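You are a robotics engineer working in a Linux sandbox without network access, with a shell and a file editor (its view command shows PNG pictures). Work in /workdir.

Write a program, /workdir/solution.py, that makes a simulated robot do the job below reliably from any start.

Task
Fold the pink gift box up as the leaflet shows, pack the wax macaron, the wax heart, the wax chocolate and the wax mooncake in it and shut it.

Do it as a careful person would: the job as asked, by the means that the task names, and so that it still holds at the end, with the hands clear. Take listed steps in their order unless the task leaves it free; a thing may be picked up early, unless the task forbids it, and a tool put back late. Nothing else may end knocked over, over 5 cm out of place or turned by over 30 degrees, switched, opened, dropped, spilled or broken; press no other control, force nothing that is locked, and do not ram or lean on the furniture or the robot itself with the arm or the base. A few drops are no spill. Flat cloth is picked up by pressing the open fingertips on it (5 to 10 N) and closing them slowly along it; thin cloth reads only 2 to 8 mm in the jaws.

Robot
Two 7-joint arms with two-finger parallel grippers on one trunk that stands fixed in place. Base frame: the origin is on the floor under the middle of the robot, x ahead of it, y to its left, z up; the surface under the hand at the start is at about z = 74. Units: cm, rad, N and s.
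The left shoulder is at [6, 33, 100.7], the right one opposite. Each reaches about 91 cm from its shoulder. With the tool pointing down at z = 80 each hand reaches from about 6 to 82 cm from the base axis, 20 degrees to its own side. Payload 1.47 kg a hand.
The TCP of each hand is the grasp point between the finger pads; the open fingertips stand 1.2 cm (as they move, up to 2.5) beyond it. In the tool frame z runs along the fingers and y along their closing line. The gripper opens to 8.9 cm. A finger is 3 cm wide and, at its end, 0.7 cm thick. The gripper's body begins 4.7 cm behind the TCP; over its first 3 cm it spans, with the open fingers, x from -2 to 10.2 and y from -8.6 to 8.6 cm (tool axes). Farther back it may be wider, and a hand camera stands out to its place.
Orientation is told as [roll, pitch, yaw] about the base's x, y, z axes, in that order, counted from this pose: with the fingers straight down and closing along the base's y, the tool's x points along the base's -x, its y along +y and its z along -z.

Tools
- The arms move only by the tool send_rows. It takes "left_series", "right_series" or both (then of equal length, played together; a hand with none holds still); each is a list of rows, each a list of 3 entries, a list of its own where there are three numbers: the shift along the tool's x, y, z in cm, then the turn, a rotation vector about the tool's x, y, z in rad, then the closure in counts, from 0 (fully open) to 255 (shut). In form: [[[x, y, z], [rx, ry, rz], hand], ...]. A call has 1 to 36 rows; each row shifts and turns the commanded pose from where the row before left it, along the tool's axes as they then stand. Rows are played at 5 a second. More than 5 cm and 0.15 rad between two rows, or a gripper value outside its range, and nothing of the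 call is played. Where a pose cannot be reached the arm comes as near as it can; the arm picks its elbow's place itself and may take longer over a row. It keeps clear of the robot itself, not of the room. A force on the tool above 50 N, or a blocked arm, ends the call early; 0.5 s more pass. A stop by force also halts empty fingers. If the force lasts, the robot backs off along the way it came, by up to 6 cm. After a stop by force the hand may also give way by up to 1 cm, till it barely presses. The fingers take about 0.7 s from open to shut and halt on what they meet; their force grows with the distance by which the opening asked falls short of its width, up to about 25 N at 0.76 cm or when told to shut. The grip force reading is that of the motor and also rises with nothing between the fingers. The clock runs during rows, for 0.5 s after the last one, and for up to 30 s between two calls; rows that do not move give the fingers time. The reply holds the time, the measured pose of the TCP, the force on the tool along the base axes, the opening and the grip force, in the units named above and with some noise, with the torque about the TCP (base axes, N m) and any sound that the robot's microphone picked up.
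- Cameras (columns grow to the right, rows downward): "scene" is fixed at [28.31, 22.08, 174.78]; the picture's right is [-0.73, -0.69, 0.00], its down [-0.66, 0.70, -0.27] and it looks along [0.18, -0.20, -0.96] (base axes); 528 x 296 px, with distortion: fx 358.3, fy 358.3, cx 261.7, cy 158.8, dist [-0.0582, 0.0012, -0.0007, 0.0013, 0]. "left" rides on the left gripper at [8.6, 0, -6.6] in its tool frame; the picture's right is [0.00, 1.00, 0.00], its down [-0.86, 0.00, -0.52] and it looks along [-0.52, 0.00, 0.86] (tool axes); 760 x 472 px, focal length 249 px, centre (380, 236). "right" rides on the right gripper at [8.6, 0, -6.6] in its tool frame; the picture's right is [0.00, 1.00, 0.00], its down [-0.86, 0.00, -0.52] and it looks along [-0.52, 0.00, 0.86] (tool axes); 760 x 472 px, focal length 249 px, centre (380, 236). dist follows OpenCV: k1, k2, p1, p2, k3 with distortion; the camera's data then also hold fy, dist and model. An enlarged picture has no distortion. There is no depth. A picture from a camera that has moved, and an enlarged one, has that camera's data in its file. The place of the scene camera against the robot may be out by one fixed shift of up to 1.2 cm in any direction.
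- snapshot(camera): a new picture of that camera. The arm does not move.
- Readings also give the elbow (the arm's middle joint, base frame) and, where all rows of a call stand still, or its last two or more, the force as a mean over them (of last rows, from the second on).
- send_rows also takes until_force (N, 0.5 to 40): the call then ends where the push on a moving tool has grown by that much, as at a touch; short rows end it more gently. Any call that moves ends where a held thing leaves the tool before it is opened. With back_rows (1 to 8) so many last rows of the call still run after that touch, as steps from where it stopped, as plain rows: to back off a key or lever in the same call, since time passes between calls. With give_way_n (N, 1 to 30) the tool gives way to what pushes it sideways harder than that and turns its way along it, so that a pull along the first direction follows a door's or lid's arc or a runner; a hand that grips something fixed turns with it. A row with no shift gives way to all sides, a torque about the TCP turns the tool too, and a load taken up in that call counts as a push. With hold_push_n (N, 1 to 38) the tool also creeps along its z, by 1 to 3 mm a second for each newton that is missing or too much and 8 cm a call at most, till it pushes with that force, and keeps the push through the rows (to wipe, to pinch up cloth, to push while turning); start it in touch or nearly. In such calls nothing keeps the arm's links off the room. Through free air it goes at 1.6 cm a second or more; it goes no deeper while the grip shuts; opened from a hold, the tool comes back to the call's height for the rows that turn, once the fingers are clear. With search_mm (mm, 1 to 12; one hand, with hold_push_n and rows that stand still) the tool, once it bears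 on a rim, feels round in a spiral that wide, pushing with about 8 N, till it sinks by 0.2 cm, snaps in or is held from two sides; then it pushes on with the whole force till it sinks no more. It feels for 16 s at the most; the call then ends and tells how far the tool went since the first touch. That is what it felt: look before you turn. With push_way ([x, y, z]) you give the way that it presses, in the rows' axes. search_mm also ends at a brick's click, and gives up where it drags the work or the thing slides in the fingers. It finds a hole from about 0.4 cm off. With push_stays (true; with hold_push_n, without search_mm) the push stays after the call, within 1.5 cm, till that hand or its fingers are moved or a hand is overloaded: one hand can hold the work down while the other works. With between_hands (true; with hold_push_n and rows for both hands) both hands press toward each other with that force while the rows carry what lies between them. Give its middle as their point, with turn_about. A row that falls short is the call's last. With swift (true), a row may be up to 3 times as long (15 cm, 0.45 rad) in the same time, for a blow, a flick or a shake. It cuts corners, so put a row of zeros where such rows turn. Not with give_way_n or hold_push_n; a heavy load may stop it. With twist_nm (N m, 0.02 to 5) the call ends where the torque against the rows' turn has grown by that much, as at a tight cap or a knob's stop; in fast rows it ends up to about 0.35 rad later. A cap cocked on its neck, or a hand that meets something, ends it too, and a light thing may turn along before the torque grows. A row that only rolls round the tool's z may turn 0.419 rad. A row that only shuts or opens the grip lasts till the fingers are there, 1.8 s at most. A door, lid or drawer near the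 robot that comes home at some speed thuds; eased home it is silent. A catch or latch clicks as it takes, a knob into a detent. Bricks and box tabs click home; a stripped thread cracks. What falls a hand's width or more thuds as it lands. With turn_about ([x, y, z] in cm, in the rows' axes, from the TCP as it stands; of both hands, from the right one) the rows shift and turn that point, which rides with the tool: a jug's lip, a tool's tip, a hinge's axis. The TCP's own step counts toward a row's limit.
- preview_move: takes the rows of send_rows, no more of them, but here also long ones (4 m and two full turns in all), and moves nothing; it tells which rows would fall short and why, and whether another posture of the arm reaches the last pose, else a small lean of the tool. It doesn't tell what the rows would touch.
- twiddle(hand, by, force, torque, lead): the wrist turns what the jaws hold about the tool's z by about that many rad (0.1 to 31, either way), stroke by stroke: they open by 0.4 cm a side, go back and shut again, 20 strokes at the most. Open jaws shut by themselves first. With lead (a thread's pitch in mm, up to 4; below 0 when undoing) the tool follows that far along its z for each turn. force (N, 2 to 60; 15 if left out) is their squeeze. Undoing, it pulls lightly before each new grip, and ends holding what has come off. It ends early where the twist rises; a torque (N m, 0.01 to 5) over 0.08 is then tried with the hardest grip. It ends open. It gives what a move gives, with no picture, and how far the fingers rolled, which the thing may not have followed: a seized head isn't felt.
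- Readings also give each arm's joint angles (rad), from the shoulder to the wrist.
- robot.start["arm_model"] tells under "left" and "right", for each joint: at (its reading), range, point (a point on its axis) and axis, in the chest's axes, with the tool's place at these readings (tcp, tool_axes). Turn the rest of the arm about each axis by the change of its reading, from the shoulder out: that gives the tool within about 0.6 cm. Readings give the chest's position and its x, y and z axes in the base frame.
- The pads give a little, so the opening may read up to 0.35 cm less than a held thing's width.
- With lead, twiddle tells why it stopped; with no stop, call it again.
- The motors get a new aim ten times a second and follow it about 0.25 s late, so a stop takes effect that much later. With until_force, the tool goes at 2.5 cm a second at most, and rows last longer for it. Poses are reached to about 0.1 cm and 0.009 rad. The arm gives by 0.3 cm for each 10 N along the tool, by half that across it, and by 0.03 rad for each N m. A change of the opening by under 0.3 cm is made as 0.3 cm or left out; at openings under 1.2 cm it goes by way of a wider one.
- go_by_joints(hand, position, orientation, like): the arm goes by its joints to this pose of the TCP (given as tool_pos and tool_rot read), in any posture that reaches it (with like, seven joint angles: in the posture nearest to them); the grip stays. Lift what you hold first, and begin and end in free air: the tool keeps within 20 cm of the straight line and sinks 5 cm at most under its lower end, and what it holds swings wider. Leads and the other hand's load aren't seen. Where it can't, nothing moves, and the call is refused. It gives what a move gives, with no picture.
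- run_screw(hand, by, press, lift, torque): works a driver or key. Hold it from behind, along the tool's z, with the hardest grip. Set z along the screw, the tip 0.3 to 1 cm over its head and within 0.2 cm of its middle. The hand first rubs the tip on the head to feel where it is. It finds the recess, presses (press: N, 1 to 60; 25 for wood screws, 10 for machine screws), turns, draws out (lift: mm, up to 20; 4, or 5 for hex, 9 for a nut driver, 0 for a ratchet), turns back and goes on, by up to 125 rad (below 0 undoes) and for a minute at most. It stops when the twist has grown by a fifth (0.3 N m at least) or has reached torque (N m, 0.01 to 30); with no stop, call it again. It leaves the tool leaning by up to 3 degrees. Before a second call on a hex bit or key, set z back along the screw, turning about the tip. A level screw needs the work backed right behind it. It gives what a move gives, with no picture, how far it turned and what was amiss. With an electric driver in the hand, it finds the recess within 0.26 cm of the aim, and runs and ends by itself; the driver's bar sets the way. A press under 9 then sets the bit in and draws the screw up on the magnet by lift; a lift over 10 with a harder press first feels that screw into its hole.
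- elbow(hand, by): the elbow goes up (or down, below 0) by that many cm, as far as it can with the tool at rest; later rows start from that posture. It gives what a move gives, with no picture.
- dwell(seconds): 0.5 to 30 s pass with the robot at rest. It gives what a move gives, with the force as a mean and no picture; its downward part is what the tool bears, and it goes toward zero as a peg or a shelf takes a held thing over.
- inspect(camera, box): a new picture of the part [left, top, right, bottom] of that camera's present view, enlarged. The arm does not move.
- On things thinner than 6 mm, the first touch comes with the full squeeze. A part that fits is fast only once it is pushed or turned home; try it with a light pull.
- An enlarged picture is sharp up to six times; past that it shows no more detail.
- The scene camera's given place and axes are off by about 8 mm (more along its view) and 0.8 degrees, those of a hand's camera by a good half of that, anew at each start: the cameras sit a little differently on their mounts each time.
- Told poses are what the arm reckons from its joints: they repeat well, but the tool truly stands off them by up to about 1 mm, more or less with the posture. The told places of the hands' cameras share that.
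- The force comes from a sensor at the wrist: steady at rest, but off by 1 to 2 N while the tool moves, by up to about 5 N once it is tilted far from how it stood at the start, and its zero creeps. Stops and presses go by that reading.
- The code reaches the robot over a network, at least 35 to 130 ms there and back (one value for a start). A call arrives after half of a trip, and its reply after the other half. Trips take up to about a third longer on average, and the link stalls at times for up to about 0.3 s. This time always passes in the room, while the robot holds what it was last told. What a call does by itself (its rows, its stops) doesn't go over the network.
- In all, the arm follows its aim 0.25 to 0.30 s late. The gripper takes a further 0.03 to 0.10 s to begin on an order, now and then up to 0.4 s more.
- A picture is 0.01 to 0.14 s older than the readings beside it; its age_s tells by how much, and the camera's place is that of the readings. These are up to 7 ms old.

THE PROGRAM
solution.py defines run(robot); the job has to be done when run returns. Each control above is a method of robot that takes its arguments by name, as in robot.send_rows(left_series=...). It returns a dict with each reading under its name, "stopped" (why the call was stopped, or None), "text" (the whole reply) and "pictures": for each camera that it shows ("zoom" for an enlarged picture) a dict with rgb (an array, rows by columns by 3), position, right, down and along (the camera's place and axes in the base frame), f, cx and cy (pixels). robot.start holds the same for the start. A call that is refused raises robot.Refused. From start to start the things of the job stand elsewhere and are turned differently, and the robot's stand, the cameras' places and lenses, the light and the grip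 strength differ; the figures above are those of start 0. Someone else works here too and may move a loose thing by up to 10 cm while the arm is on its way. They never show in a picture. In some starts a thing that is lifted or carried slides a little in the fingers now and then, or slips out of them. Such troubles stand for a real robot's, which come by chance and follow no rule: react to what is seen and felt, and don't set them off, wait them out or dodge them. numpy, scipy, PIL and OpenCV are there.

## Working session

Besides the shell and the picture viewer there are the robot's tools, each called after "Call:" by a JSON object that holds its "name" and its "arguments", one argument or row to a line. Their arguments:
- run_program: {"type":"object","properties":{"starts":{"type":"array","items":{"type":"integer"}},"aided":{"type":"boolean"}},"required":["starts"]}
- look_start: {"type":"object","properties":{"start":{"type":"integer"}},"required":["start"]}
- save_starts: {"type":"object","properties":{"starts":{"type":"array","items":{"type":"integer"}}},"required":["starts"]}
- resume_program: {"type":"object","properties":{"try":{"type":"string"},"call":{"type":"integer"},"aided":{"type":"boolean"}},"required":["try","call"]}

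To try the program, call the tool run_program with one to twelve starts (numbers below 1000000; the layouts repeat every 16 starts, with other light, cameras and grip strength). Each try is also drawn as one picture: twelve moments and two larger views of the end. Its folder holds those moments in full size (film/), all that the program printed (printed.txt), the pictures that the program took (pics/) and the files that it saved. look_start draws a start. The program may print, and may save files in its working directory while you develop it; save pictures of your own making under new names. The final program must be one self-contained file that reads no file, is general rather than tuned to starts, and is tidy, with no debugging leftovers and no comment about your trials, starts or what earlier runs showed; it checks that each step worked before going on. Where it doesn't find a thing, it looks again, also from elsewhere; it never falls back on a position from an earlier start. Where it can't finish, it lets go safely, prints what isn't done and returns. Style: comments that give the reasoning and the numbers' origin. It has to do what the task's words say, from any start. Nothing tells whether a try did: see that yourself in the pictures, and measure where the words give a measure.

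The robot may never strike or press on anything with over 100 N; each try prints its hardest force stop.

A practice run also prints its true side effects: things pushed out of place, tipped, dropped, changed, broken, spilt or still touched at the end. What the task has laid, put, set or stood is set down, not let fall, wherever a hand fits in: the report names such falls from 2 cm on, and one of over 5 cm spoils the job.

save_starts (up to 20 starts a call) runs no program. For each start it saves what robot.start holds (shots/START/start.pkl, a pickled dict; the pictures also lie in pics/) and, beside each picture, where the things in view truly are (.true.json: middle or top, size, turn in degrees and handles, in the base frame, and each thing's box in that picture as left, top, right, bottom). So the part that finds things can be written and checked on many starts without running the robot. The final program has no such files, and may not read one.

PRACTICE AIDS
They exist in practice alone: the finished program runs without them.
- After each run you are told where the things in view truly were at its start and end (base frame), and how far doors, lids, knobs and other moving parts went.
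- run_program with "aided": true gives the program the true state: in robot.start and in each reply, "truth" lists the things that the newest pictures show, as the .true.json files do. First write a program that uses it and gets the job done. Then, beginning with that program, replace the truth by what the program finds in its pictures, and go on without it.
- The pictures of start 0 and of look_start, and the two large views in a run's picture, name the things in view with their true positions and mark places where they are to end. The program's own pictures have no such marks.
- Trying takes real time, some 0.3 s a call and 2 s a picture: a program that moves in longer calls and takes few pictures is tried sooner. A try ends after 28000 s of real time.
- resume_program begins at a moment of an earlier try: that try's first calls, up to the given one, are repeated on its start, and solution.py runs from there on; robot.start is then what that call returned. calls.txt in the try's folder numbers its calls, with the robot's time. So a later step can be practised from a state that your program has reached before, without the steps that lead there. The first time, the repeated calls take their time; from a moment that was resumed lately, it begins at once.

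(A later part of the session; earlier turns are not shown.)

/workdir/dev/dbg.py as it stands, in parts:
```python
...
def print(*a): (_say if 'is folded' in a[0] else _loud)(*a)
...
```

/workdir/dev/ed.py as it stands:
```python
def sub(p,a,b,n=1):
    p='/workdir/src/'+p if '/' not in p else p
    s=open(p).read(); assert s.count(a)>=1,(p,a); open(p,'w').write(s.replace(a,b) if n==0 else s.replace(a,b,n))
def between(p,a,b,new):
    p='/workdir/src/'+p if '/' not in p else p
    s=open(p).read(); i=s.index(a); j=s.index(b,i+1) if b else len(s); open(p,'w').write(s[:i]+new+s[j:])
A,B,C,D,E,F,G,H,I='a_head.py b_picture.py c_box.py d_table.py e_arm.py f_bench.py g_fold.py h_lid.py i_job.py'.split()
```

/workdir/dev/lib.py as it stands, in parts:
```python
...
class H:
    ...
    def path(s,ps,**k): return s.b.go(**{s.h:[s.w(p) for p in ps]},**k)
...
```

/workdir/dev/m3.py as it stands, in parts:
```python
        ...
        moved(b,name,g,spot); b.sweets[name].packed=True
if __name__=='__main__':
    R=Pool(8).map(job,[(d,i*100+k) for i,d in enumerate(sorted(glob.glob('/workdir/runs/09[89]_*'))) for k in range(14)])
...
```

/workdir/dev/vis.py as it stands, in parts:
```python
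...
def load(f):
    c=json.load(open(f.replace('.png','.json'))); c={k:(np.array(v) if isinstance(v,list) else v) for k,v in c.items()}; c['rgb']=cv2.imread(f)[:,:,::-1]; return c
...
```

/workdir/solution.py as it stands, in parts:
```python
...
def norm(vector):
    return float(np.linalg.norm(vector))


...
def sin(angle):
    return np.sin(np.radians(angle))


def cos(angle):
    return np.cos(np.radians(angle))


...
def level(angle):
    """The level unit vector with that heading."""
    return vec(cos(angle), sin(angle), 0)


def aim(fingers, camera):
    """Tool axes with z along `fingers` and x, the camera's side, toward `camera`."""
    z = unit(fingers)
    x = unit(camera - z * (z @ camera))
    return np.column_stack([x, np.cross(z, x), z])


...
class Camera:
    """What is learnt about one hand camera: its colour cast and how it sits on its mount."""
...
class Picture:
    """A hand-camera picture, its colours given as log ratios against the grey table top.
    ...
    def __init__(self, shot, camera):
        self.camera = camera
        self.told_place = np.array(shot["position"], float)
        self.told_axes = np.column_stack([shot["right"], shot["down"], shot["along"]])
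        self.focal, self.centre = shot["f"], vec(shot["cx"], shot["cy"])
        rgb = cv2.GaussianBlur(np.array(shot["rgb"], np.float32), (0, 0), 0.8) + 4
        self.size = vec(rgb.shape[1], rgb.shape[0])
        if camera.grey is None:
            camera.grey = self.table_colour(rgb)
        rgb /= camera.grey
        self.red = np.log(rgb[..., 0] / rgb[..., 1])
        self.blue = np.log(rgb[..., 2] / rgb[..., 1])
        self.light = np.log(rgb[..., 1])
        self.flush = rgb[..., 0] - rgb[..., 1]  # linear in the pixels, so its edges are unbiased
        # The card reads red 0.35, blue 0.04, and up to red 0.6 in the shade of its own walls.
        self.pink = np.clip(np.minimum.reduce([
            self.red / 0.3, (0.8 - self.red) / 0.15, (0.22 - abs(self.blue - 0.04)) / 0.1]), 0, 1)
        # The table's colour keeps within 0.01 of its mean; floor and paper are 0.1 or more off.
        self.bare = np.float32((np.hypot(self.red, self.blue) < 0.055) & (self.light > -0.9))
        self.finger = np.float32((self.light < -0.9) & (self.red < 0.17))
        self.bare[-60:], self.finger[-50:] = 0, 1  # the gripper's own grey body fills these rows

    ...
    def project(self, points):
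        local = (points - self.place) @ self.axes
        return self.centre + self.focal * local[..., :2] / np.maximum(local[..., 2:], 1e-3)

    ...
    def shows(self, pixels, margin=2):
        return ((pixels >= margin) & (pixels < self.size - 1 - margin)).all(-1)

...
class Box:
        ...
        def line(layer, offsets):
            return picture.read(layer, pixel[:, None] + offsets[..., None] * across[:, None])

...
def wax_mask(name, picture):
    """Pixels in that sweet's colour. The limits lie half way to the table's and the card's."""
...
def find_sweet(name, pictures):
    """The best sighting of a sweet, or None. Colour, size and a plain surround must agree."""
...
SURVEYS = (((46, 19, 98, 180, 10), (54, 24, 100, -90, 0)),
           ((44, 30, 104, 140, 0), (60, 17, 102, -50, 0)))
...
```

View /workdir/runs/102_start87/film.png

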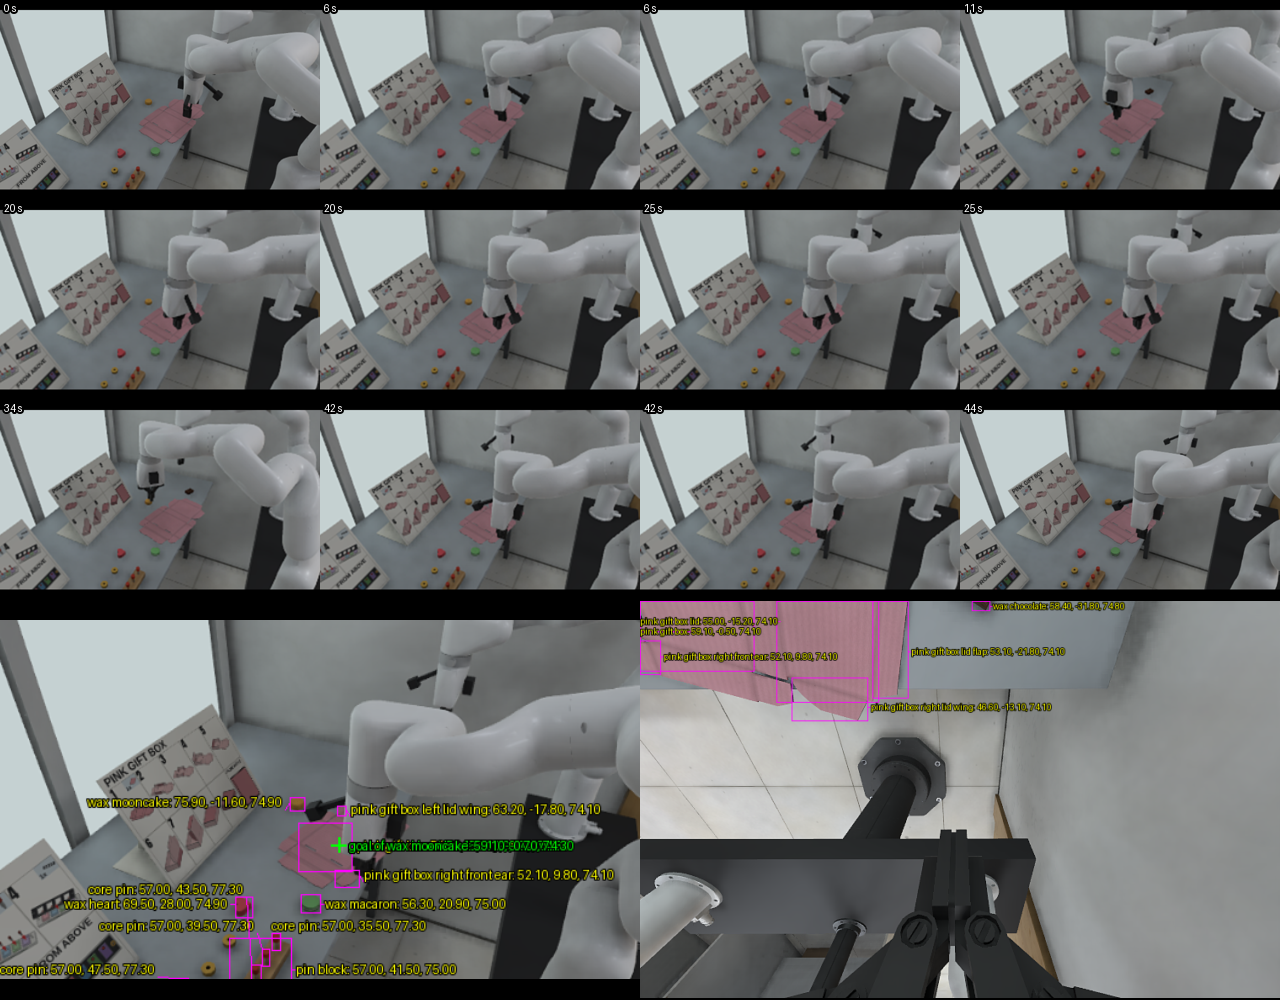

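View /workdir/runs/102_start85/film.png

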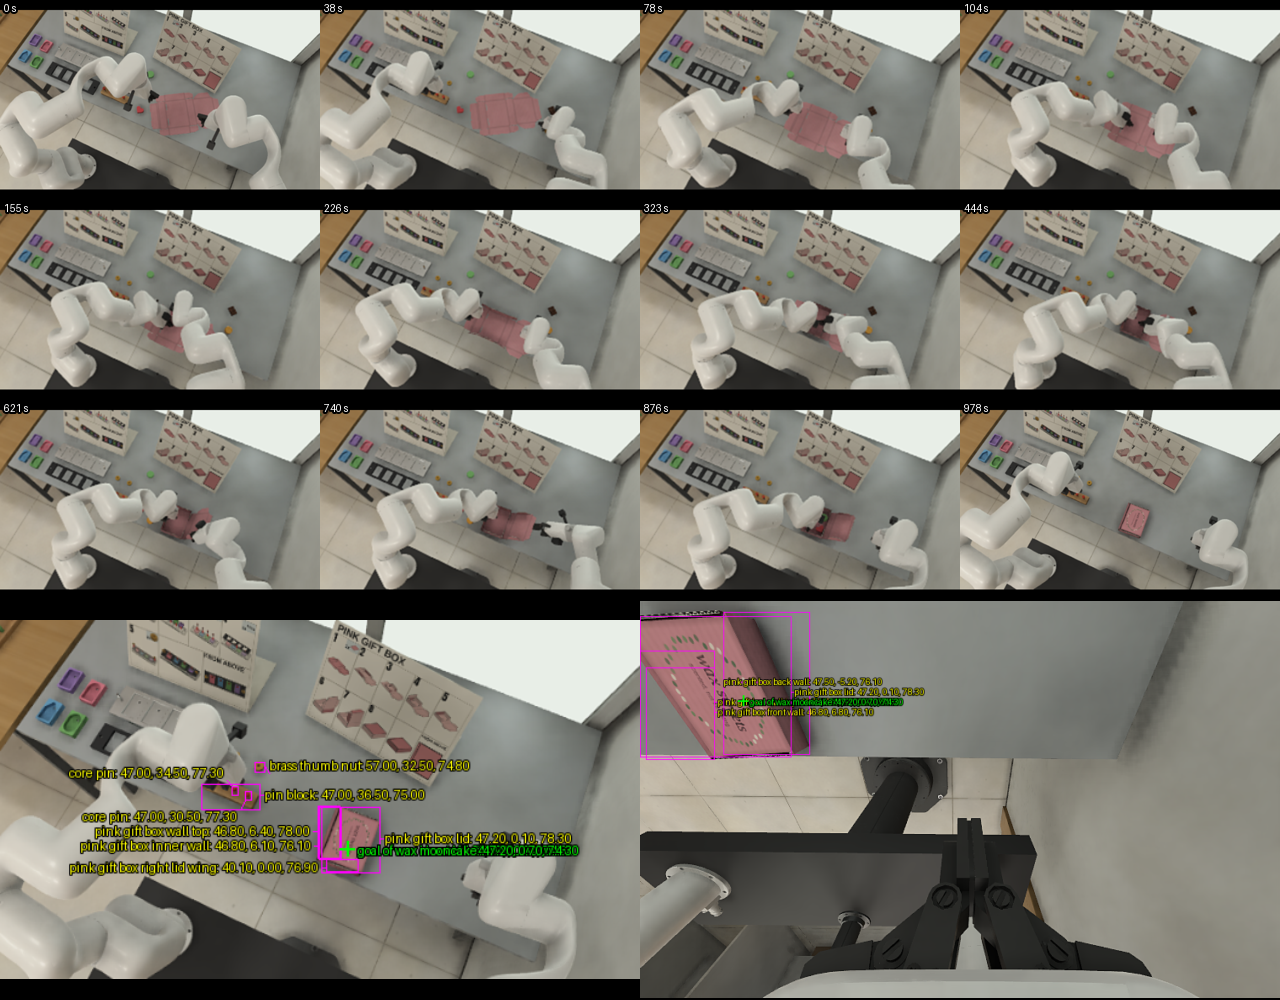

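```bash
cd /workdir && ls runs/102_start87 runs/102_start87/pics; cat dev/pv.py; ls dev
```

```text
runs/102_start87:
calls.txt
film
film.png
pics
printed.txt
solution.py

runs/102_start87/pics:
000_left.json
000_left.png
000_right.json
000_right.png
000_scene.json
000_scene.png
006_left.json
006_left.png
007_right.json
007_right.png
010_left.json
010_left.png
012_right.json
012_right.png
017_left.json
017_left.png
018_right.json
018_right.png
022_left.json
022_left.png
023_right.json
023_right.png
import sys; sys.path.insert(0,'/workdir/dev')
from lk import *
run,st=sys.argv[1].split(':'); d=glob.glob('/workdir/runs/%03d_start%s'%(int(run),st))[0]; F=files(d)
grid([cv2.putText(np.clip(cv2.imread(F[int(n)])*1.2,0,255).astype(np.uint8),n,(4,20),0,.7,(0,0,255),2) for n in sys.argv[2].split(',')],2,float(sys.argv[3]) if len(sys.argv)>3 else .85)
_rs.py
col.py
dbg.py
e01.py
e02.py
e03.py
e04.py
e05.py
e06.py
e07.py
e08.py
e09.py
e10.py
e11.py
e12.py
e13.py
e14.py
e15.py
e16.py
e17.py
e18.py
e19.py
e20.py
ed.py
ev.py
final_v1.py
kin.py
lg.py
lib.py
lk.py
m1.py
m2.py
m3.py
maps.py
mk.sh
pg.py
pg2.py
pg3.py
pv.py
rl.py
rs.py
s6.py
s7.py
sc.py
sl.sh
steps.py
t1.py
t2.py
t3.py
t4.py
t5.py
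t6.py
t_slide.py
vis.py
x1.py
x2.py
x3.py
x4.py
x5.py
```

```bash
cd /workdir && cat > dev/x6.py <<'EOF'
import sys, json, glob, importlib.util
import numpy as np, cv2
spec=importlib.util.spec_from_file_location('S',sys.argv[2] if len(sys.argv)>2 else '/workdir/solution.py'); S=importlib.util.module_from_spec(spec); spec.loader.exec_module(S)
d=sys.argv[1]
cams={'left':S.Camera(),'right':S.Camera()}
tiles=[]
for f in sorted(glob.glob(d+'/pics/*.png')):
    n,h=f.split('/')[-1][:-4].split('_')
    if n=='000': continue
    j=json.load(open(f[:-4]+'.json')); 
    rgb=cv2.imread(f)[...,::-1]
    shot=dict(j); shot['rgb']=rgb
    p=S.Picture(shot,cams[h])
    px=p.project(np.array([[75.9,-11.6,75.5]]))[0]
    print(n,h,px.round(),p.shows(px),cams[h].grey, np.linalg.norm(p.place-[75.9,-11.6,74]).round(1))
    if p.shows(px):
        x,y=px.astype(int)
        print('   red %.2f blue %.2f light %.2f'%(p.red[y,x],p.blue[y,x],p.light[y,x]), S.find_sweet('mooncake',[p]))
        m=np.uint8(S.wax_mask('mooncake',p))*255
        pad=lambda a: cv2.copyMakeBorder(a,50,50,50,50,cv2.BORDER_CONSTANT)
        t=np.vstack([pad(rgb[...,::-1].copy())[y:y+100,x:x+100],pad(cv2.merge([m]*3))[y:y+100,x:x+100],pad(cv2.merge([np.uint8(255*np.maximum(p.bare,p.pink))]*3))[y:y+100,x:x+100]])
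        tiles.append(cv2.resize(t,None,fx=2.4,fy=2.4,interpolation=cv2.INTER_NEAREST))
cv2.imwrite('/workdir/view/b.png',np.hstack(tiles))
EOF
python3 dev/x6.py runs/102_start87; python3 dev/pv.py 102:87 6,7,10,12,17,18,22,23 0.7
```

```text
006 left [197. 378.] True [135.5352  145.892   153.54442] 57.8
   red 0.29 blue -0.71 light -0.05 None
007 right [424. 377.] True [163.5723  171.43372 176.01094] 49.6
   red 0.24 blue -0.46 light -0.98 None
010 left [ -50. -531.] False [135.5352  145.892   153.54442] 47.6
012 right [599.  41.] True [163.5723  171.43372 176.01094] 39.4
   red 0.30 blue -0.71 light -0.16 None
017 left [334. 370.] True [135.5352  145.892   153.54442] 71.0
   red 0.06 blue -0.01 light -1.57 None
018 right [350. 330.] True [163.5723  171.43372 176.01094] 58.2
   red 0.02 blue -0.02 light -1.47 None
022 left [ 479. -337.] False [135.5352  145.892   153.54442] 42.2
023 right [464.  23.] True [163.5723  171.43372 176.01094] 36.2
   red 0.29 blue -0.74 light -0.07 NoneTraceback (most recent call last):
  File "/workdir/dev/pv.py", line 3, in <module>
    run,st=sys.argv[1].split(':'); d=glob.glob('/workdir/runs/%03d_start%s'%(int(run),st))[0]; F=files(d)
                                                                                                 ~~~~~^^^
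  File "/workdir/dev/lk.py", line 9, in files
    calls=[int(m[1]) for l in open(d+'/log.txt') if (m:=re.match(r'(\d+) .* snap',l))]
                              ~~~~^^^^^^^^^^^^^^
FileNotFoundError: [Errno 2] No such file or directory: '/workdir/runs/102_start87/log.txt'
```

View /workdir/view/a.png

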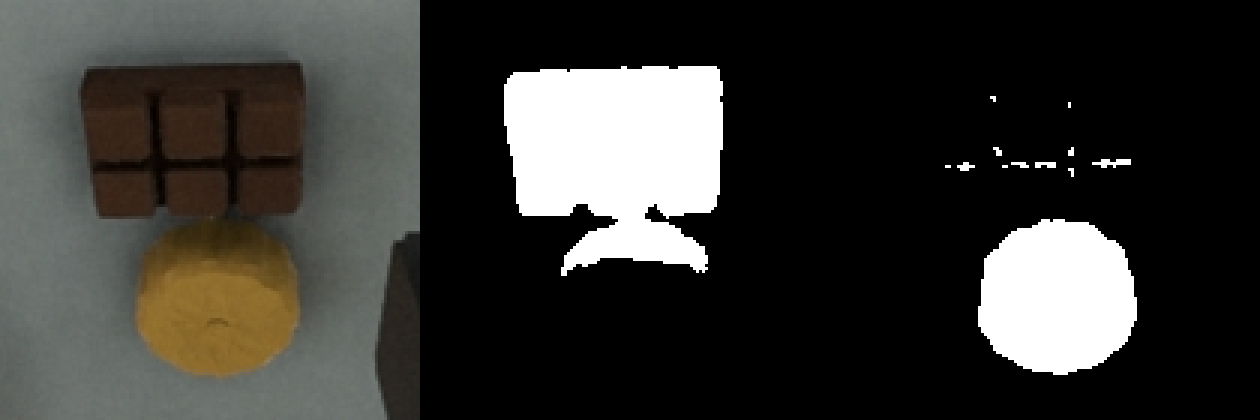

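View /workdir/view/b.png

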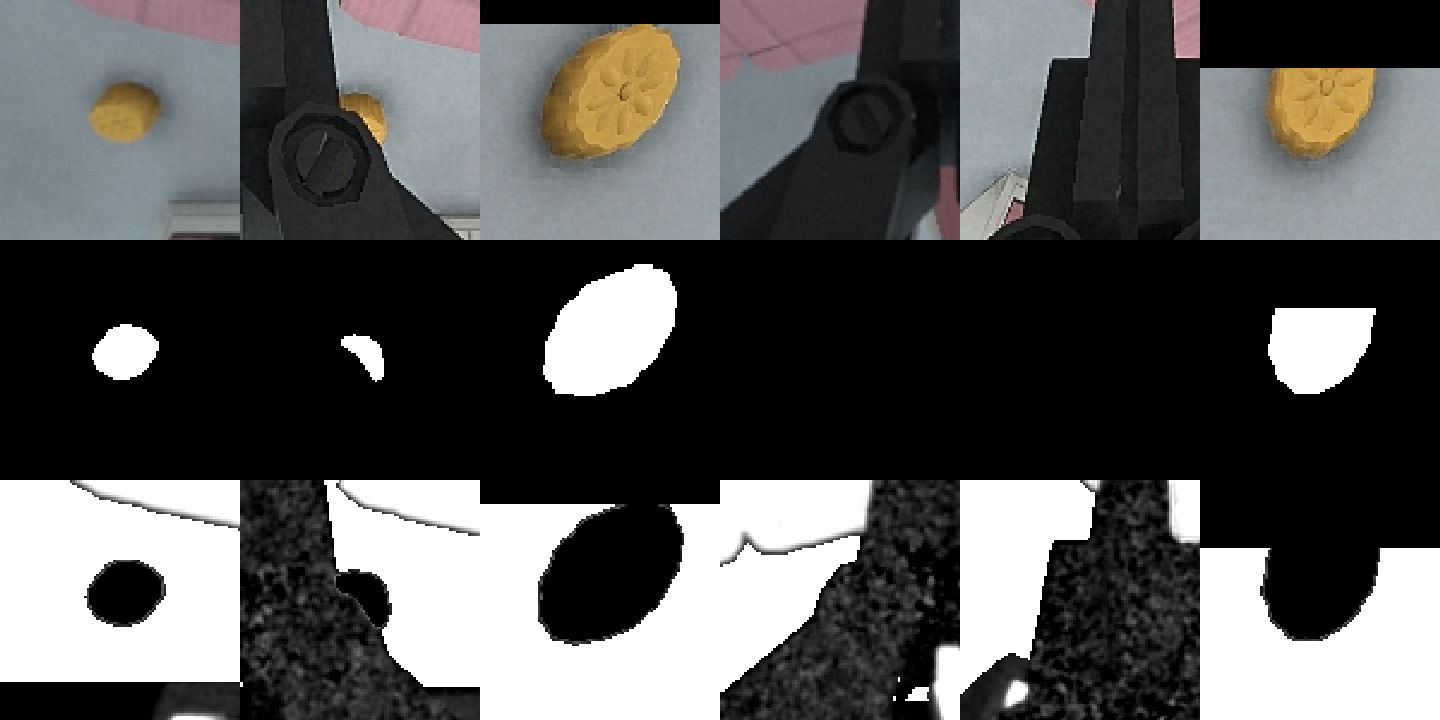

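```bash
cd /workdir && cat > dev/cov.py <<'EOF'
import sys, json, glob, importlib.util
import numpy as np, cv2
spec=importlib.util.spec_from_file_location('S','/workdir/solution.py'); S=importlib.util.module_from_spec(spec); spec.loader.exec_module(S)
d='/workdir/runs/102_start87/pics/'
ims=[cv2.imread(d+n+'.png').astype(float).mean(2) for n in ('006_left','007_right','010_left','012_right','017_left','018_right','022_left','023_right')]
G=(np.max(ims,0)<75); G[-50:]=True
G=cv2.morphologyEx(np.uint8(G),cv2.MORPH_CLOSE,np.ones((9,9))); G=cv2.dilate(G,np.ones((7,7)))
xs=np.arange(30,96,1.); ys=np.arange(-56,57,1.)
P=np.stack(np.meshgrid(xs,ys,indexing='ij'),-1)
ring=np.array([(2.5*S.cos(a),2.5*S.sin(a),74+h) for a in range(0,360,30) for h in (0,2)]+[(0,0,75)])
pts=np.dstack([P,np.zeros(P.shape[:2])])[:,:,None]+ring
def cam(view,side):
    x,y,z,c,l=view; way=S.level(side*c); ax=S.aim(way*S.sin(l)-S.Z*S.cos(l),way)
    place=np.array([x,side*y,z])+ax@[8.6,0,-6.6]
    A=ax@np.array([[0,1,0],[-.857,0,-.515],[-.515,0,.857]]).T
    return place,A
def cover(view,side,lim=55):
    place,A=cam(view,side)
    loc=(pts-place)@A; px=np.array([380,236])+249*loc[...,:2]/np.maximum(loc[...,2:],1e-3)
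    ok=((px>=8)&(px<np.array([760,472])-8)).all(-1)
    q=np.clip(px,0,[759,471]).astype(int)
    ok&=G[q[...,1],q[...,0]]==0
    return ok.all(-1)&(np.linalg.norm(pts[:,:,-1]-[0,0,1]-place,axis=-1)<lim)
def total(views,lim=55): return sum(cover(v,s,lim).astype(int) for v in views for s in (1,-1))
def draw(sets):
    tiles=[]
    for views in sets:
        n=total(views); im=np.zeros(n.shape+(3,),np.uint8); im[n==0]=(0,0,200); im[n==1]=(0,160,200); im[n>=2]=(0,150,0)
        im=cv2.resize(im[::-1,::-1],None,fx=6,fy=6,interpolation=cv2.INTER_NEAREST)
        for x in range(40,96,10): r=int((95-x)*6+3); cv2.line(im,(0,r),(700,r),(255,255,255)); cv2.putText(im,str(x),(0,r),0,.4,(255,255,255))
        for y in range(-50,51,10): c=int((56-y)*6+3); cv2.line(im,(c,0),(c,400),(255,255,255)); cv2.putText(im,str(y),(c,12),0,.4,(255,255,255))
        tiles.append(cv2.copyMakeBorder(im,2,2,2,2,cv2.BORDER_CONSTANT))
    while len(tiles)%2: tiles.append(tiles[0]*0)
    cv2.imwrite('/workdir/view/b.png',np.vstack([np.hstack(tiles[i:i+2]) for i in range(0,len(tiles),2)]))
if __name__=='__main__':
    j=json.load(open(d+'012_right.json')); print(j['position'],j['along'],cam(S.SURVEYS[0][1],-1))
    draw([S.SURVEYS[0],S.SURVEYS[1],S.SURVEYS[0]+S.SURVEYS[1]])
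    cv2.imwrite('/workdir/view/g.png',G*255)
EOF
python3 dev/cov.py; ls shots | head -50 | tr '\n' ' '; grep -h -o "wax [a-z]* middle \[[^]]*\]" -r runs/*/printed.txt 2>/dev/null | head -3
```

```text
[54.18, -15.36, 106.71] [-0.0017, -0.5168, -0.8561] (array([ 54. , -15.4, 106.6]), array([[ 1.00000000e+00, -5.24761153e-17, -3.15346551e-17],
       [-6.12323400e-17, -8.57000000e-01, -5.15000000e-01],
       [ 0.00000000e+00,  5.15000000e-01, -8.57000000e-01]]))
0 1 10 11 12 13 14 15 2 3 4 5 6 7 8 9 
```

View /workdir/view/b.png

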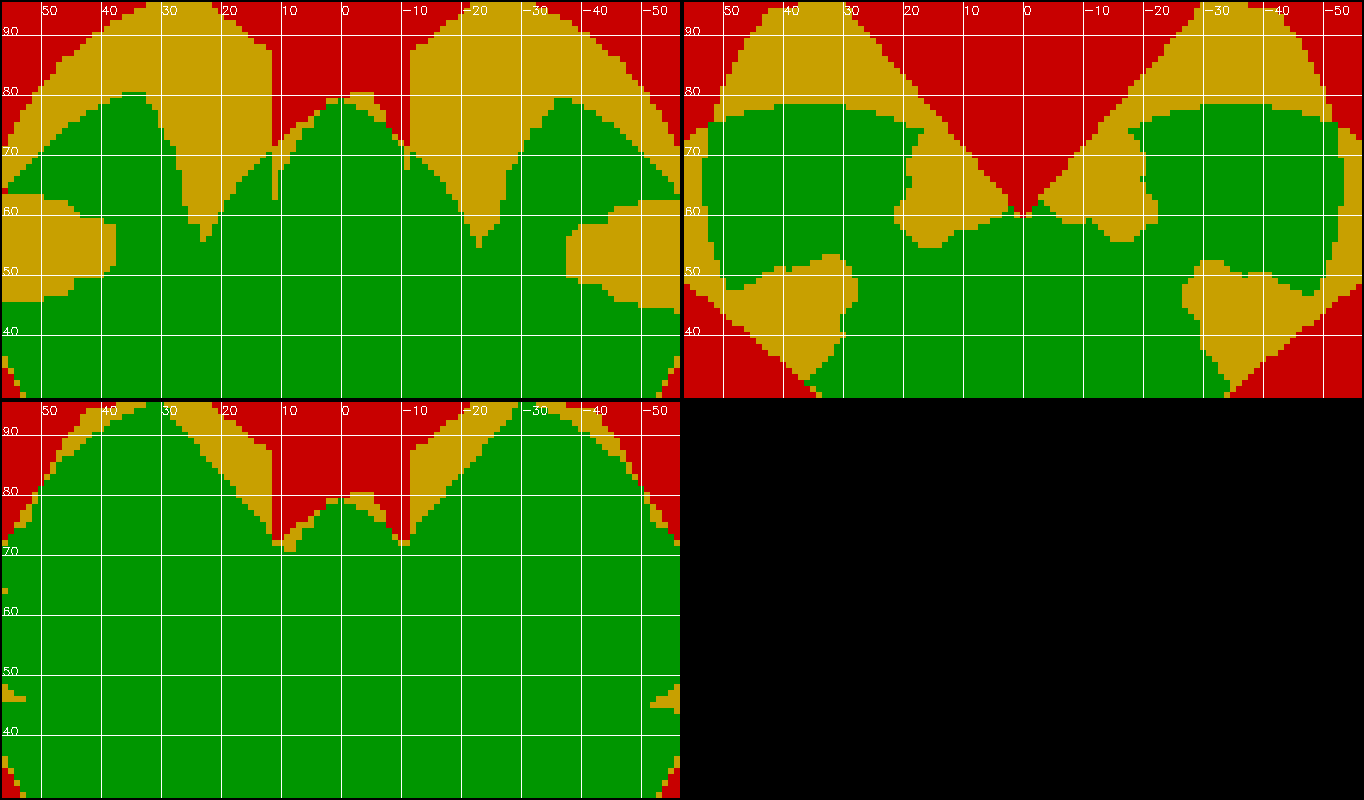

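```bash
cd /workdir && cat > dev/cov2.py <<'EOF'
import sys; sys.path.insert(0,'/workdir/dev')
from cov import *
from itertools import product
R=(P[...,0]>=33)&(P[...,0]<=88)&(abs(P[...,1])<=48)
base=total(S.SURVEYS[0]+S.SURVEYS[1][:1],52)
base4=total(S.SURVEYS[0]+S.SURVEYS[1],52)
out=[]
for v in product((54,58,62),(17,20,24),(100,102),range(-180,180,20),(0,10)):
    n=total([v],52)
    c=lambda t: 3*((t==0)&R).sum()+((t==1)&R).sum()
    out.append((c(base4+n),c(base+n),v))
for o in sorted(out)[:10]: print(o)
print()
for o in sorted(out,key=lambda o:o[1])[:10]: print(o)
EOF
python3 dev/cov2.py
```

```text
(np.int64(261), np.int64(676), (62, 24, 100, -160, 0))
(np.int64(270), np.int64(838), (62, 17, 100, -140, 0))
(np.int64(271), np.int64(762), (62, 20, 100, -140, 0))
(np.int64(272), np.int64(919), (62, 17, 100, -140, 10))
(np.int64(276), np.int64(656), (58, 17, 100, -120, 10))
(np.int64(276), np.int64(719), (62, 17, 102, -120, 10))
(np.int64(276), np.int64(847), (62, 17, 102, -140, 0))
(np.int64(281), np.int64(845), (62, 20, 100, -140, 10))
(np.int64(282), np.int64(722), (62, 17, 100, -120, 10))
(np.int64(284), np.int64(709), (62, 20, 100, -160, 0))

(np.int64(484), np.int64(558), (58, 17, 100, 120, 10))
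(np.int64(410), np.int64(617), (58, 24, 100, -120, 10))
(np.int64(315), np.int64(623), (58, 20, 100, -120, 10))
(np.int64(403), np.int64(629), (62, 20, 100, -180, 0))
(np.int64(380), np.int64(629), (62, 24, 100, -120, 10))
(np.int64(522), np.int64(635), (62, 20, 100, -100, 10))
(np.int64(389), np.int64(641), (62, 24, 102, -120, 10))
(np.int64(276), np.int64(656), (58, 17, 100, -120, 10))
(np.int64(569), np.int64(661), (62, 17, 102, 120, 10))
(np.int64(369), np.int64(662), (62, 24, 100, -180, 0))
```

```bash
cd /workdir && cat > dev/cov3.py <<'EOF'
import sys; sys.path.insert(0,'/workdir/dev')
from cov import *
A,B=S.SURVEYS
draw([A+B[:1]+((62,20,100,-160,0),), B[:1]+((62,20,100,-160,0),), A+B[:1]+((62,22,100,180,0),), A+B+((62,22,100,-160,0),)])
EOF
python3 dev/cov3.py
```

```text
(no output)
```

View /workdir/view/b.png

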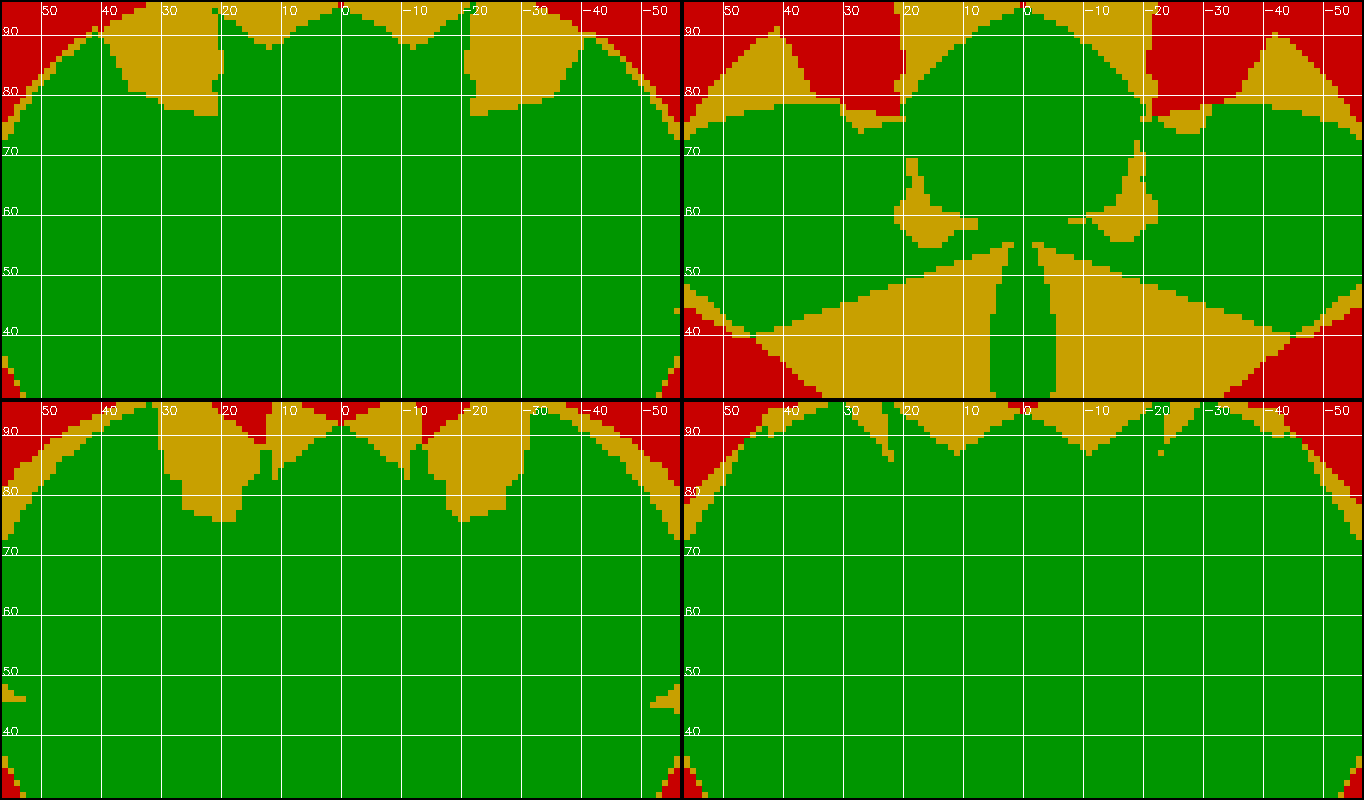

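```bash
cd /workdir && python3 - <<'EOF'
import sys; sys.path.insert(0,'/workdir/dev')
from ed import *
between(F,'# Views of the whole table','LEANS =','''# Views of the table: TCP x, y, z, the camera's heading and the lean, for the left hand. The
# first group shows the near edge, the blank and the table's two ends; the second shows the
# far middle; the third looks behind whatever hid a thing from them.
SURVEYS = (((46, 19, 98, 180, 10), (54, 24, 100, -90, 0)),
           ((62, 22, 100, -160, 0),),
           ((44, 30, 104, 140, 0), (60, 17, 102, -50, 0)))
''')
EOF
sed -n 1,14p src/f_bench.py; tail -45 runs/102_start85/calls.txt | cut -c1-150; cat dev/dbg.py
```

```text
# ---------------------------------------------------------------------------- looking, carrying

# Views of the table: TCP x, y, z, the camera's heading and the lean, for the left hand. The
# first group shows the near edge, the blank and the table's two ends; the second shows the
# far middle; the third looks behind whatever hid a thing from them.
SURVEYS = (((46, 19, 98, 180, 10), (54, 24, 100, -90, 0)),
           ((62, 22, 100, -160, 0),),
           ((44, 30, 104, 140, 0), (60, 17, 102, -50, 0)))
LEANS = (0, 12, -12, 24, -24, 34, -34)  # a leaning hand reaches farther


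def gripper_outline(width):
542 930.2 s send_rows
543 931.5 s send_rows
544 932.3 s send_rows
545 933.1 s send_rows
546 933.9 s send_rows
547 934.7 s send_rows
548 935.5 s send_rows
549 936.4 s send_rows
550 937.2 s send_rows
551 938.0 s send_rows
552 938.8 s send_rows
553 939.6 s send_rows
554 940.6 s send_rows
555 941.4 s send_rows
556 942.2 s send_rows
557 943.0 s send_rows
558 943.8 s send_rows
559 944.6 s send_rows
560 945.6 s send_rows
561 946.6 s send_rows
562 947.6 s send_rows
563 950.1 s go_by_joints
564 951.3 s send_rows
565 954.3 s send_rows
566 954.4 s snapshot
567 955.3 s send_rows
568 957.6 s send_rows
569 958.4 s send_rows
570 959.2 s send_rows
571 960.0 s send_rows
572 960.8 s send_rows
573 961.6 s send_rows
574 962.4 s send_rows
575 963.3 s send_rows
576 964.9 s send_rows
577 965.9 s send_rows
578 966.7 s send_rows
579 967.8 s go_by_joints
580 969.9 s go_by_joints
581 970.0 s snapshot
582 970.0 s snapshot
583 972.6 s send_rows
584 974.0 s go_by_joints
585 975.8 s send_rows
586 977.9 s go_by_joints


# ======================= debugging (not part of the final program)
import json as _json, sys as _sys, time as _time, pickle as _pickle, traceback as _tb
np.set_printoptions(precision=2, suppress=True, linewidth=220)
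_TH = {}; _LF = open('log.txt', 'w'); _N = [0]
_MAP = {n: 'pink gift box ' + n.replace('near', 'right').replace('far', 'left').replace('wing', 'lid wing').replace('flap', 'lid flap') for n in NAMES[1:]}
def _ab(n): return ''.join(w[0] for w in n.split()) if ' ' in n else n[:3]
def _log(*a): _LF.write(' '.join(map(str, a)) + '\n'); _LF.flush()
def _say(*a): _log('##', *a)
def _loud(*a): _sys.stdout.write(' '.join(map(str, (_N[0],) + a)) + '\n'); _log('##', *a)
def print(*a): (_say if 'is folded' in a[0] else _loud)(*a)
def _where():
    f = _sys._getframe(2); out = []
    while f:
        if f.f_code.co_name not in ('call', 'move', 'go', 'to', 'by', 'along', '_call', '<lambda>', 'run', 'work', '_run', '<module>', '_w', '_look', 'do', 'refine'): out.append('%s:%d' % (f.f_code.co_name, f.f_lineno))
        if f.f_code.co_name in ('run', '_run'): break
        f = f.f_back
    return '<'.join(out[:2])
class _Proxy:
    def __init__(s, r): s.r = r; s.start = r.start; s.Refused = r.Refused; s.bench = None
    def __getattr__(s, k):
        f = getattr(s.r, k)
        def _w(**a):
            try: r = f(**a)
            except s.r.Refused as e: _say('REFUSED', k, _where(), e); raise
            _N[0] += 1; fresh = {}
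            for t in r.get('truth') or []: _TH[t['name']] = t; fresh[t['name']] = t
            extra = [l[:170] for l in r['text'].split('\n') if not l.startswith(('left_', 'right_', 'clock', 'chest', 'left joints', 'right joints', 'taken', 'stops so', 'hardest')) and 'as much as was asked' not in l]
            b = s.bench
            if 'clock' in r and b:
                old = b.reading; b.reading = r; x = _TH.get('pink gift box')
                _log(_N[0], '%.0f' % r['clock'], _where(), k[:4], *['| %s %s F%s w%.2f/%.0f' % (h.name[0], h.tip, h.force.round(1), h.read('width'), h.read('finger_force')) for h in b.hands],
                     '|', x and (x['centre'][:2], x['yaw'], x['tilt']), ' '.join('%s%d' % (_ab(n), round(fresh[m]['now'])) for n, m in _MAP.items() if m in fresh and abs(fresh[m]['now']) > 1.5), *extra)
                b.reading = old
            else: _log(_N[0], _where(), k, a.get('camera'))
            if [l for l in extra if 'click' not in l]: _say('  !', _N[0], _where(), *extra)
            return r
        return _w
_look0 = Bench.look; _LOOKS = []
def _look(self, hands, scans=()):
    before = dict(self.box.state); n0 = _N[0]
    try: P = _look0(self, hands, scans)
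    finally:
        _LOOKS.append(dict(n=n0, hands=[h.name for h in hands], before=before, after=dict(self.box.state), scans=scans, where=_where(), cams={h.name: (h.camera.grey, h.camera.mount.copy()) for h in self.hands}, truth={k: dict(v) for k, v in _TH.items() if 'gift' in k or 'wax' in k}))
        _pickle.dump(_LOOKS, open('looks.pkl', 'wb'))
    b = self.box; x = _TH.get('pink gift box'); f = _say if scans else _log
    f('look', _N[0], _where(), 's%.2f' % b.support(P), vec(b['x'], b['y'], wrap(b['yaw'] - 180)), 'err' if x else '', vec(b['x'] - x['centre'][0], b['y'] - x['centre'][1], wrap(b['yaw'] - x['yaw'])) if x else '',
      ' '.join('%s%d%s' % (_ab(n), round(b[n]), '/%d' % round(_TH[_MAP[n]]['now']) if _MAP[n] in _TH else '') for c, _ in scans for n in c))
    if scans or len(hands) == 2:
        self_state = dict(box=dict(b.state), cams=[(h.camera.grey, h.camera.mount) for h in self.hands], sweets={k: s.outline for k, s in self.sweets.items()}, n=_N[0], edge=self.table.edge, clutter=np.float16(self.table.clutter))
        _pickle.dump(self_state, open('state_%03d.pkl' % _N[0], 'wb'))
    return P
Bench.look = _look
def _wrap(cls, name, fmt):
    f0 = getattr(cls, name) if isinstance(cls, type) else globals()[name]
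    def _w(*a, **k):
        r = f0(*a, **k); fmt(r, *a, **k); return r
    setattr(cls, name, _w) if isinstance(cls, type) else globals().__setitem__(name, _w)
def _sw(self): return ' '.join('%s%s%s' % (k[:3], s.centre.round(1), (s.centre - _TH['wax ' + k]['centre'][:2]).round(1) if 'wax ' + k in _TH else '') for k, s in self.sweets.items())
_wrap(Bench, 'survey', lambda r, s: _say('survey edge', s.table.edge, vec(s.box['x'], s.box['y'], s.box['yaw']), _sw(s)))
_wrap(Bench, 'calibrate', lambda r, s: _log('cal', [h.camera.mount for h in s.hands]))
_wrap(None, 'choose_places', lambda r, s: _say('places', [(p['x'], p['y']) for p in r] and [(float(p['x']), float(p['y'])) for p in r]))
_wrap(Bench, 'plan_grasp', lambda g, s, h, sw, spot, put, failed: _say('plan', _N[0], h.name, sw.name, sw.centre.round(1), '->', spot.round(1), 'pick %d put %d lean %d' % (g.pick, g.put, np.degrees(np.arcsin(g.leant[0, 2]))), "CRAMPED" * int(g.cramped)))
_wrap(Bench, 'carry', lambda r, s, *a, **k: _log('carried', _sw(s)))
_wrap(Bench, 'seek', lambda r, s, n: _say('seek', _N[0], n))
_init0 = Bench.__init__
def _init(self, robot): _init0(self, robot); robot.bench = self
Bench.__init__ = _init
def _restore(bench, st):
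    bench.box.state.update(st['box']); bench.sweets = {k: Sweet(k, np.array(o)) for k, o in st['sweets'].items()}
    for sw in bench.sweets.values():
        u, v, _ = bench.box.from_world(vec(*sw.centre, TABLE)); sw.packed = abs(u) < 4.6 and -2.9 < v < 4.0
    for h, (g, m) in zip(bench.hands, st['cams']): h.camera.grey = np.float32(g); h.camera.mount[:] = m
    t = bench.table = Table.__new__(Table); t.points = t.CORNER + t.CELL * np.moveaxis(np.indices(t.SHAPE), 0, -1); t.edge = st['edge']; t.on_top = t.points[..., 0] > t.edge + 1; t.clutter = np.float32(st['clutter'])
def _resume(robot, blob, first, last=99, pre=None):
    import base64, zlib
    bench = Bench(robot); _restore(bench, _pickle.loads(zlib.decompress(base64.b64decode(blob))))
    _N[0] = _BASE
    for h in bench.hands:
        if h.pose[2] < 0.1: h.pose = *h.pose[:2], 0.0
    places = choose_places(bench) if _PLACES is None else [Box(x, y, 180) for x, y in _PLACES]
    if pre: pre(bench)
    try:
        for step in STEPS[first:last + 1]: do(bench, step, places)
    except Trouble as t: _say('STOPPED', t); let_go(bench)
    return bench
def _true(bench, hand):
    bench.picture(hand); x = _TH['pink gift box']; b = bench.box
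    b['x'], b['y'], b['yaw'] = x['centre'][0], x['centre'][1], x['yaw']
    for n, m in _MAP.items():
        if m in _TH: b[n] = _TH[m]['now']
def _bench(robot, n):
    import base64, zlib
    bench = Bench(robot); _restore(bench, _pickle.loads(zlib.decompress(base64.b64decode(_BLOB)))); _N[0] = n
    return bench
_run0 = run
def run(robot):
    t = _time.time(); p = _Proxy(robot)
    try: globals().get('_test', _run0)(p)
    except Exception: _loud(_tb.format_exc()[-900:])
    _loud('end calls', _N[0], 'clock', p.bench.reading['clock'], 'real %.0f' % (_time.time() - t))
```

```bash
cd /workdir && cat > solution.py <<'EOF'
def show(robot, tag):
    out = {}
    for cam in ("left", "right", "scene"):
        r = robot.snapshot(camera=cam)
        for t in r.get("truth") or []:
            if "now" in t and any(k in t["name"] for k in ("lid", "back wall", "wall top")):
                out[t["name"][14:]] = t["now"]
    print(tag, out)
def run(robot):
    s = robot.start
    print({k: s[k] for k in s if any(w in k for w in ("tool_pos", "contact_force", "width"))})
    show(robot, "now")
    for i in range(3):
        robot.dwell(seconds=30); show(robot, "after %d" % (30 * i + 30))
EOF
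```

```text
(no output)
```

Call:
{"name": "resume_program", "arguments": {
  "try": "102_start85",
  "call": 559,
  "aided": true
}}

```text
start 85: the program ran to its end; ended at 1037 s after 15 calls; force stops 0; side effects: sweet box lid is still touched; picture: runs/103_start85/film.png
truly, at the start (base frame, cm): pink gift box middle [52.0, 1.0, 74.1], turned -149.0 degrees; wax macaron middle [66.8, 24.0, 75.0], turned -140.0 degrees; pink gift box inside top [52.0, 0.8, 74.3], turned -149.0 degrees; wax heart middle [44.8, 20.3, 74.9], turned -102.0 degrees; wax chocolate middle [65.7, -26.1, 74.8], turned 46.0 degrees; wax mooncake middle [54.2, -24.4, 74.9], turned 90.0 degrees; core pin middle [47.0, 30.5, 77.3], turned -90.0 degrees; pink gift box right back ear middle [47.8, -10.6, 74.1], turned to 0.0 degrees (shut 90.0, open 0.0); pink gift box inner wall middle [45.5, 11.6, 74.1], turned to 0.0 degrees (shut 90.0, open 0.0); pink gift box right lid wing middle [52.6, -16.7, 74.1], turned to 0.0 degrees (shut 90.0, open 0.0); pink gift box wall top middle [46.7, 9.7, 74.1], turned to -0.0 degrees (shut 90.0, open 0.0); pink gift box front wall middle [47.9, 7.7, 74.1], turned to -0.0 degrees (shut 90.0, open 0.0); core pin middle [47.0, 34.5, 77.3], turned -90.0 degrees; pink gift box right side middle [43.7, -4.0, 74.1], turned to 0.0 degrees (shut 90.0, open 0.0); pink gift box left front ear middle [56.0, 12.8, 74.1], turned to -0.0 degrees (shut 90.0, open 0.0); pink gift box right front ear middle [39.6, 2.8, 74.1], turned to -0.0 degrees (shut 90.0, open 0.0)
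truly, at the end (base frame, cm): pink gift box middle [47.7, 0.6, 74.1], turned -177.0 degrees; pink gift box inside top [47.7, 0.4, 74.3], turned -177.0 degrees; pink gift box back wall middle [48.0, -5.4, 76.1], turned to 87.4 degrees (shut 90.0, open 0.0); pink gift box left back ear middle [53.4, -4.7, 76.1], turned to 89.3 degrees (shut 90.0, open 0.0); pink gift box lid middle [47.7, -0.1, 77.7], turned to 95.8 degrees (shut 90.0, open 0.0); pink gift box wall top middle [47.4, 6.2, 78.1], turned to 88.8 degrees (shut 90.0, open 0.0); pink gift box front wall middle [47.3, 6.5, 76.1], turned to 89.2 degrees (shut 90.0, open 0.0); pink gift box inner wall middle [47.4, 5.8, 76.1], turned to 90.1 degrees (shut 90.0, open 0.0); pink gift box left lid wing middle [54.7, 0.4, 76.3], turned to 97.7 degrees (shut 90.0, open 0.0); pink gift box left front ear middle [52.6, 6.4, 76.1], turned to 89.5 degrees (shut 90.0, open 0.0); pink gift box left side middle [55.3, 1.0, 76.1], turned to 89.7 degrees (shut 90.0, open 0.0); pink gift box right side middle [40.0, 0.2, 76.1], turned to 89.7 degrees (shut 90.0, open 0.0); core pin middle [47.0, 30.5, 77.3], turned -90.0 degrees; core pin middle [47.0, 34.5, 77.3], turned -90.0 degrees; brass thumb nut middle [57.0, 32.5, 74.8], turned -90.0 degrees; pin block middle [47.0, 36.5, 75.0], turned -90.0 degrees
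truly, parts that move: pink gift box right back ear turns from 90 (shut) to 0 (open) degrees: 0 at the start, -24.7 to 154.6 on the way, 90.2 at the end; pink gift box inner wall turns from 90 (shut) to 0 (open) degrees: 0 at the start, 0 to 107.8 on the way, 90.1 at the end; pink gift box right lid wing turns from 90 (shut) to 0 (open) degrees: 0 at the start, -0.2 to 162.1 on the way, 97 at the end; pink gift box wall top turns from 90 (shut) to 0 (open) degrees: -0 at the start, -0.2 to 98.3 on the way, 88.8 at the end; pink gift box front wall turns from 90 (shut) to 0 (open) degrees: -0 at the start, -0 to 90.7 on the way, 89.2 at the end; pink gift box right side turns from 90 (shut) to 0 (open) degrees: 0 at the start, 0 to 144.7 on the way, 89.7 at the end; pink gift box left front ear turns from 90 (shut) to 0 (open) degrees: -0 at the start, -22.8 to 152 on the way, 89.5 at the end; pink gift box right front ear turns from 90 (shut) to 0 (open) degrees: -0 at the start, -24.7 to 153.1 on the way, 89.5 at the end
{'left_tool_pos': [46.14, 10.3, 81.33], 'left_contact_force': [-0.8, -0.1, 0.3], 'left_width': 0.0, 'right_tool_pos': [48.91, -5.05, 78.69], 'right_contact_force': [0.0, -0.3, 4.2], 'right_width': 4.48}
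now {'back wall': 88.4, 'lid': 92.0, 'wall top': 88.9, 'lid flap': 87.7, 'left lid wing': 97.7, 'right lid wing': 97.1}
after 30 {'back wall': 88.4, 'lid': 93.8, 'wall top': 88.8, 'left lid wing': 97.7, 'right lid wing': 97.0}
after 60 {'back wall': 88.1, 'lid': 94.8, 'wall top': 88.8, 'left lid wing': 97.7}
after 90 {'back wall': 87.4, 'lid': 95.7, 'wall top': 88.8, 'left lid wing': 97.7}
```

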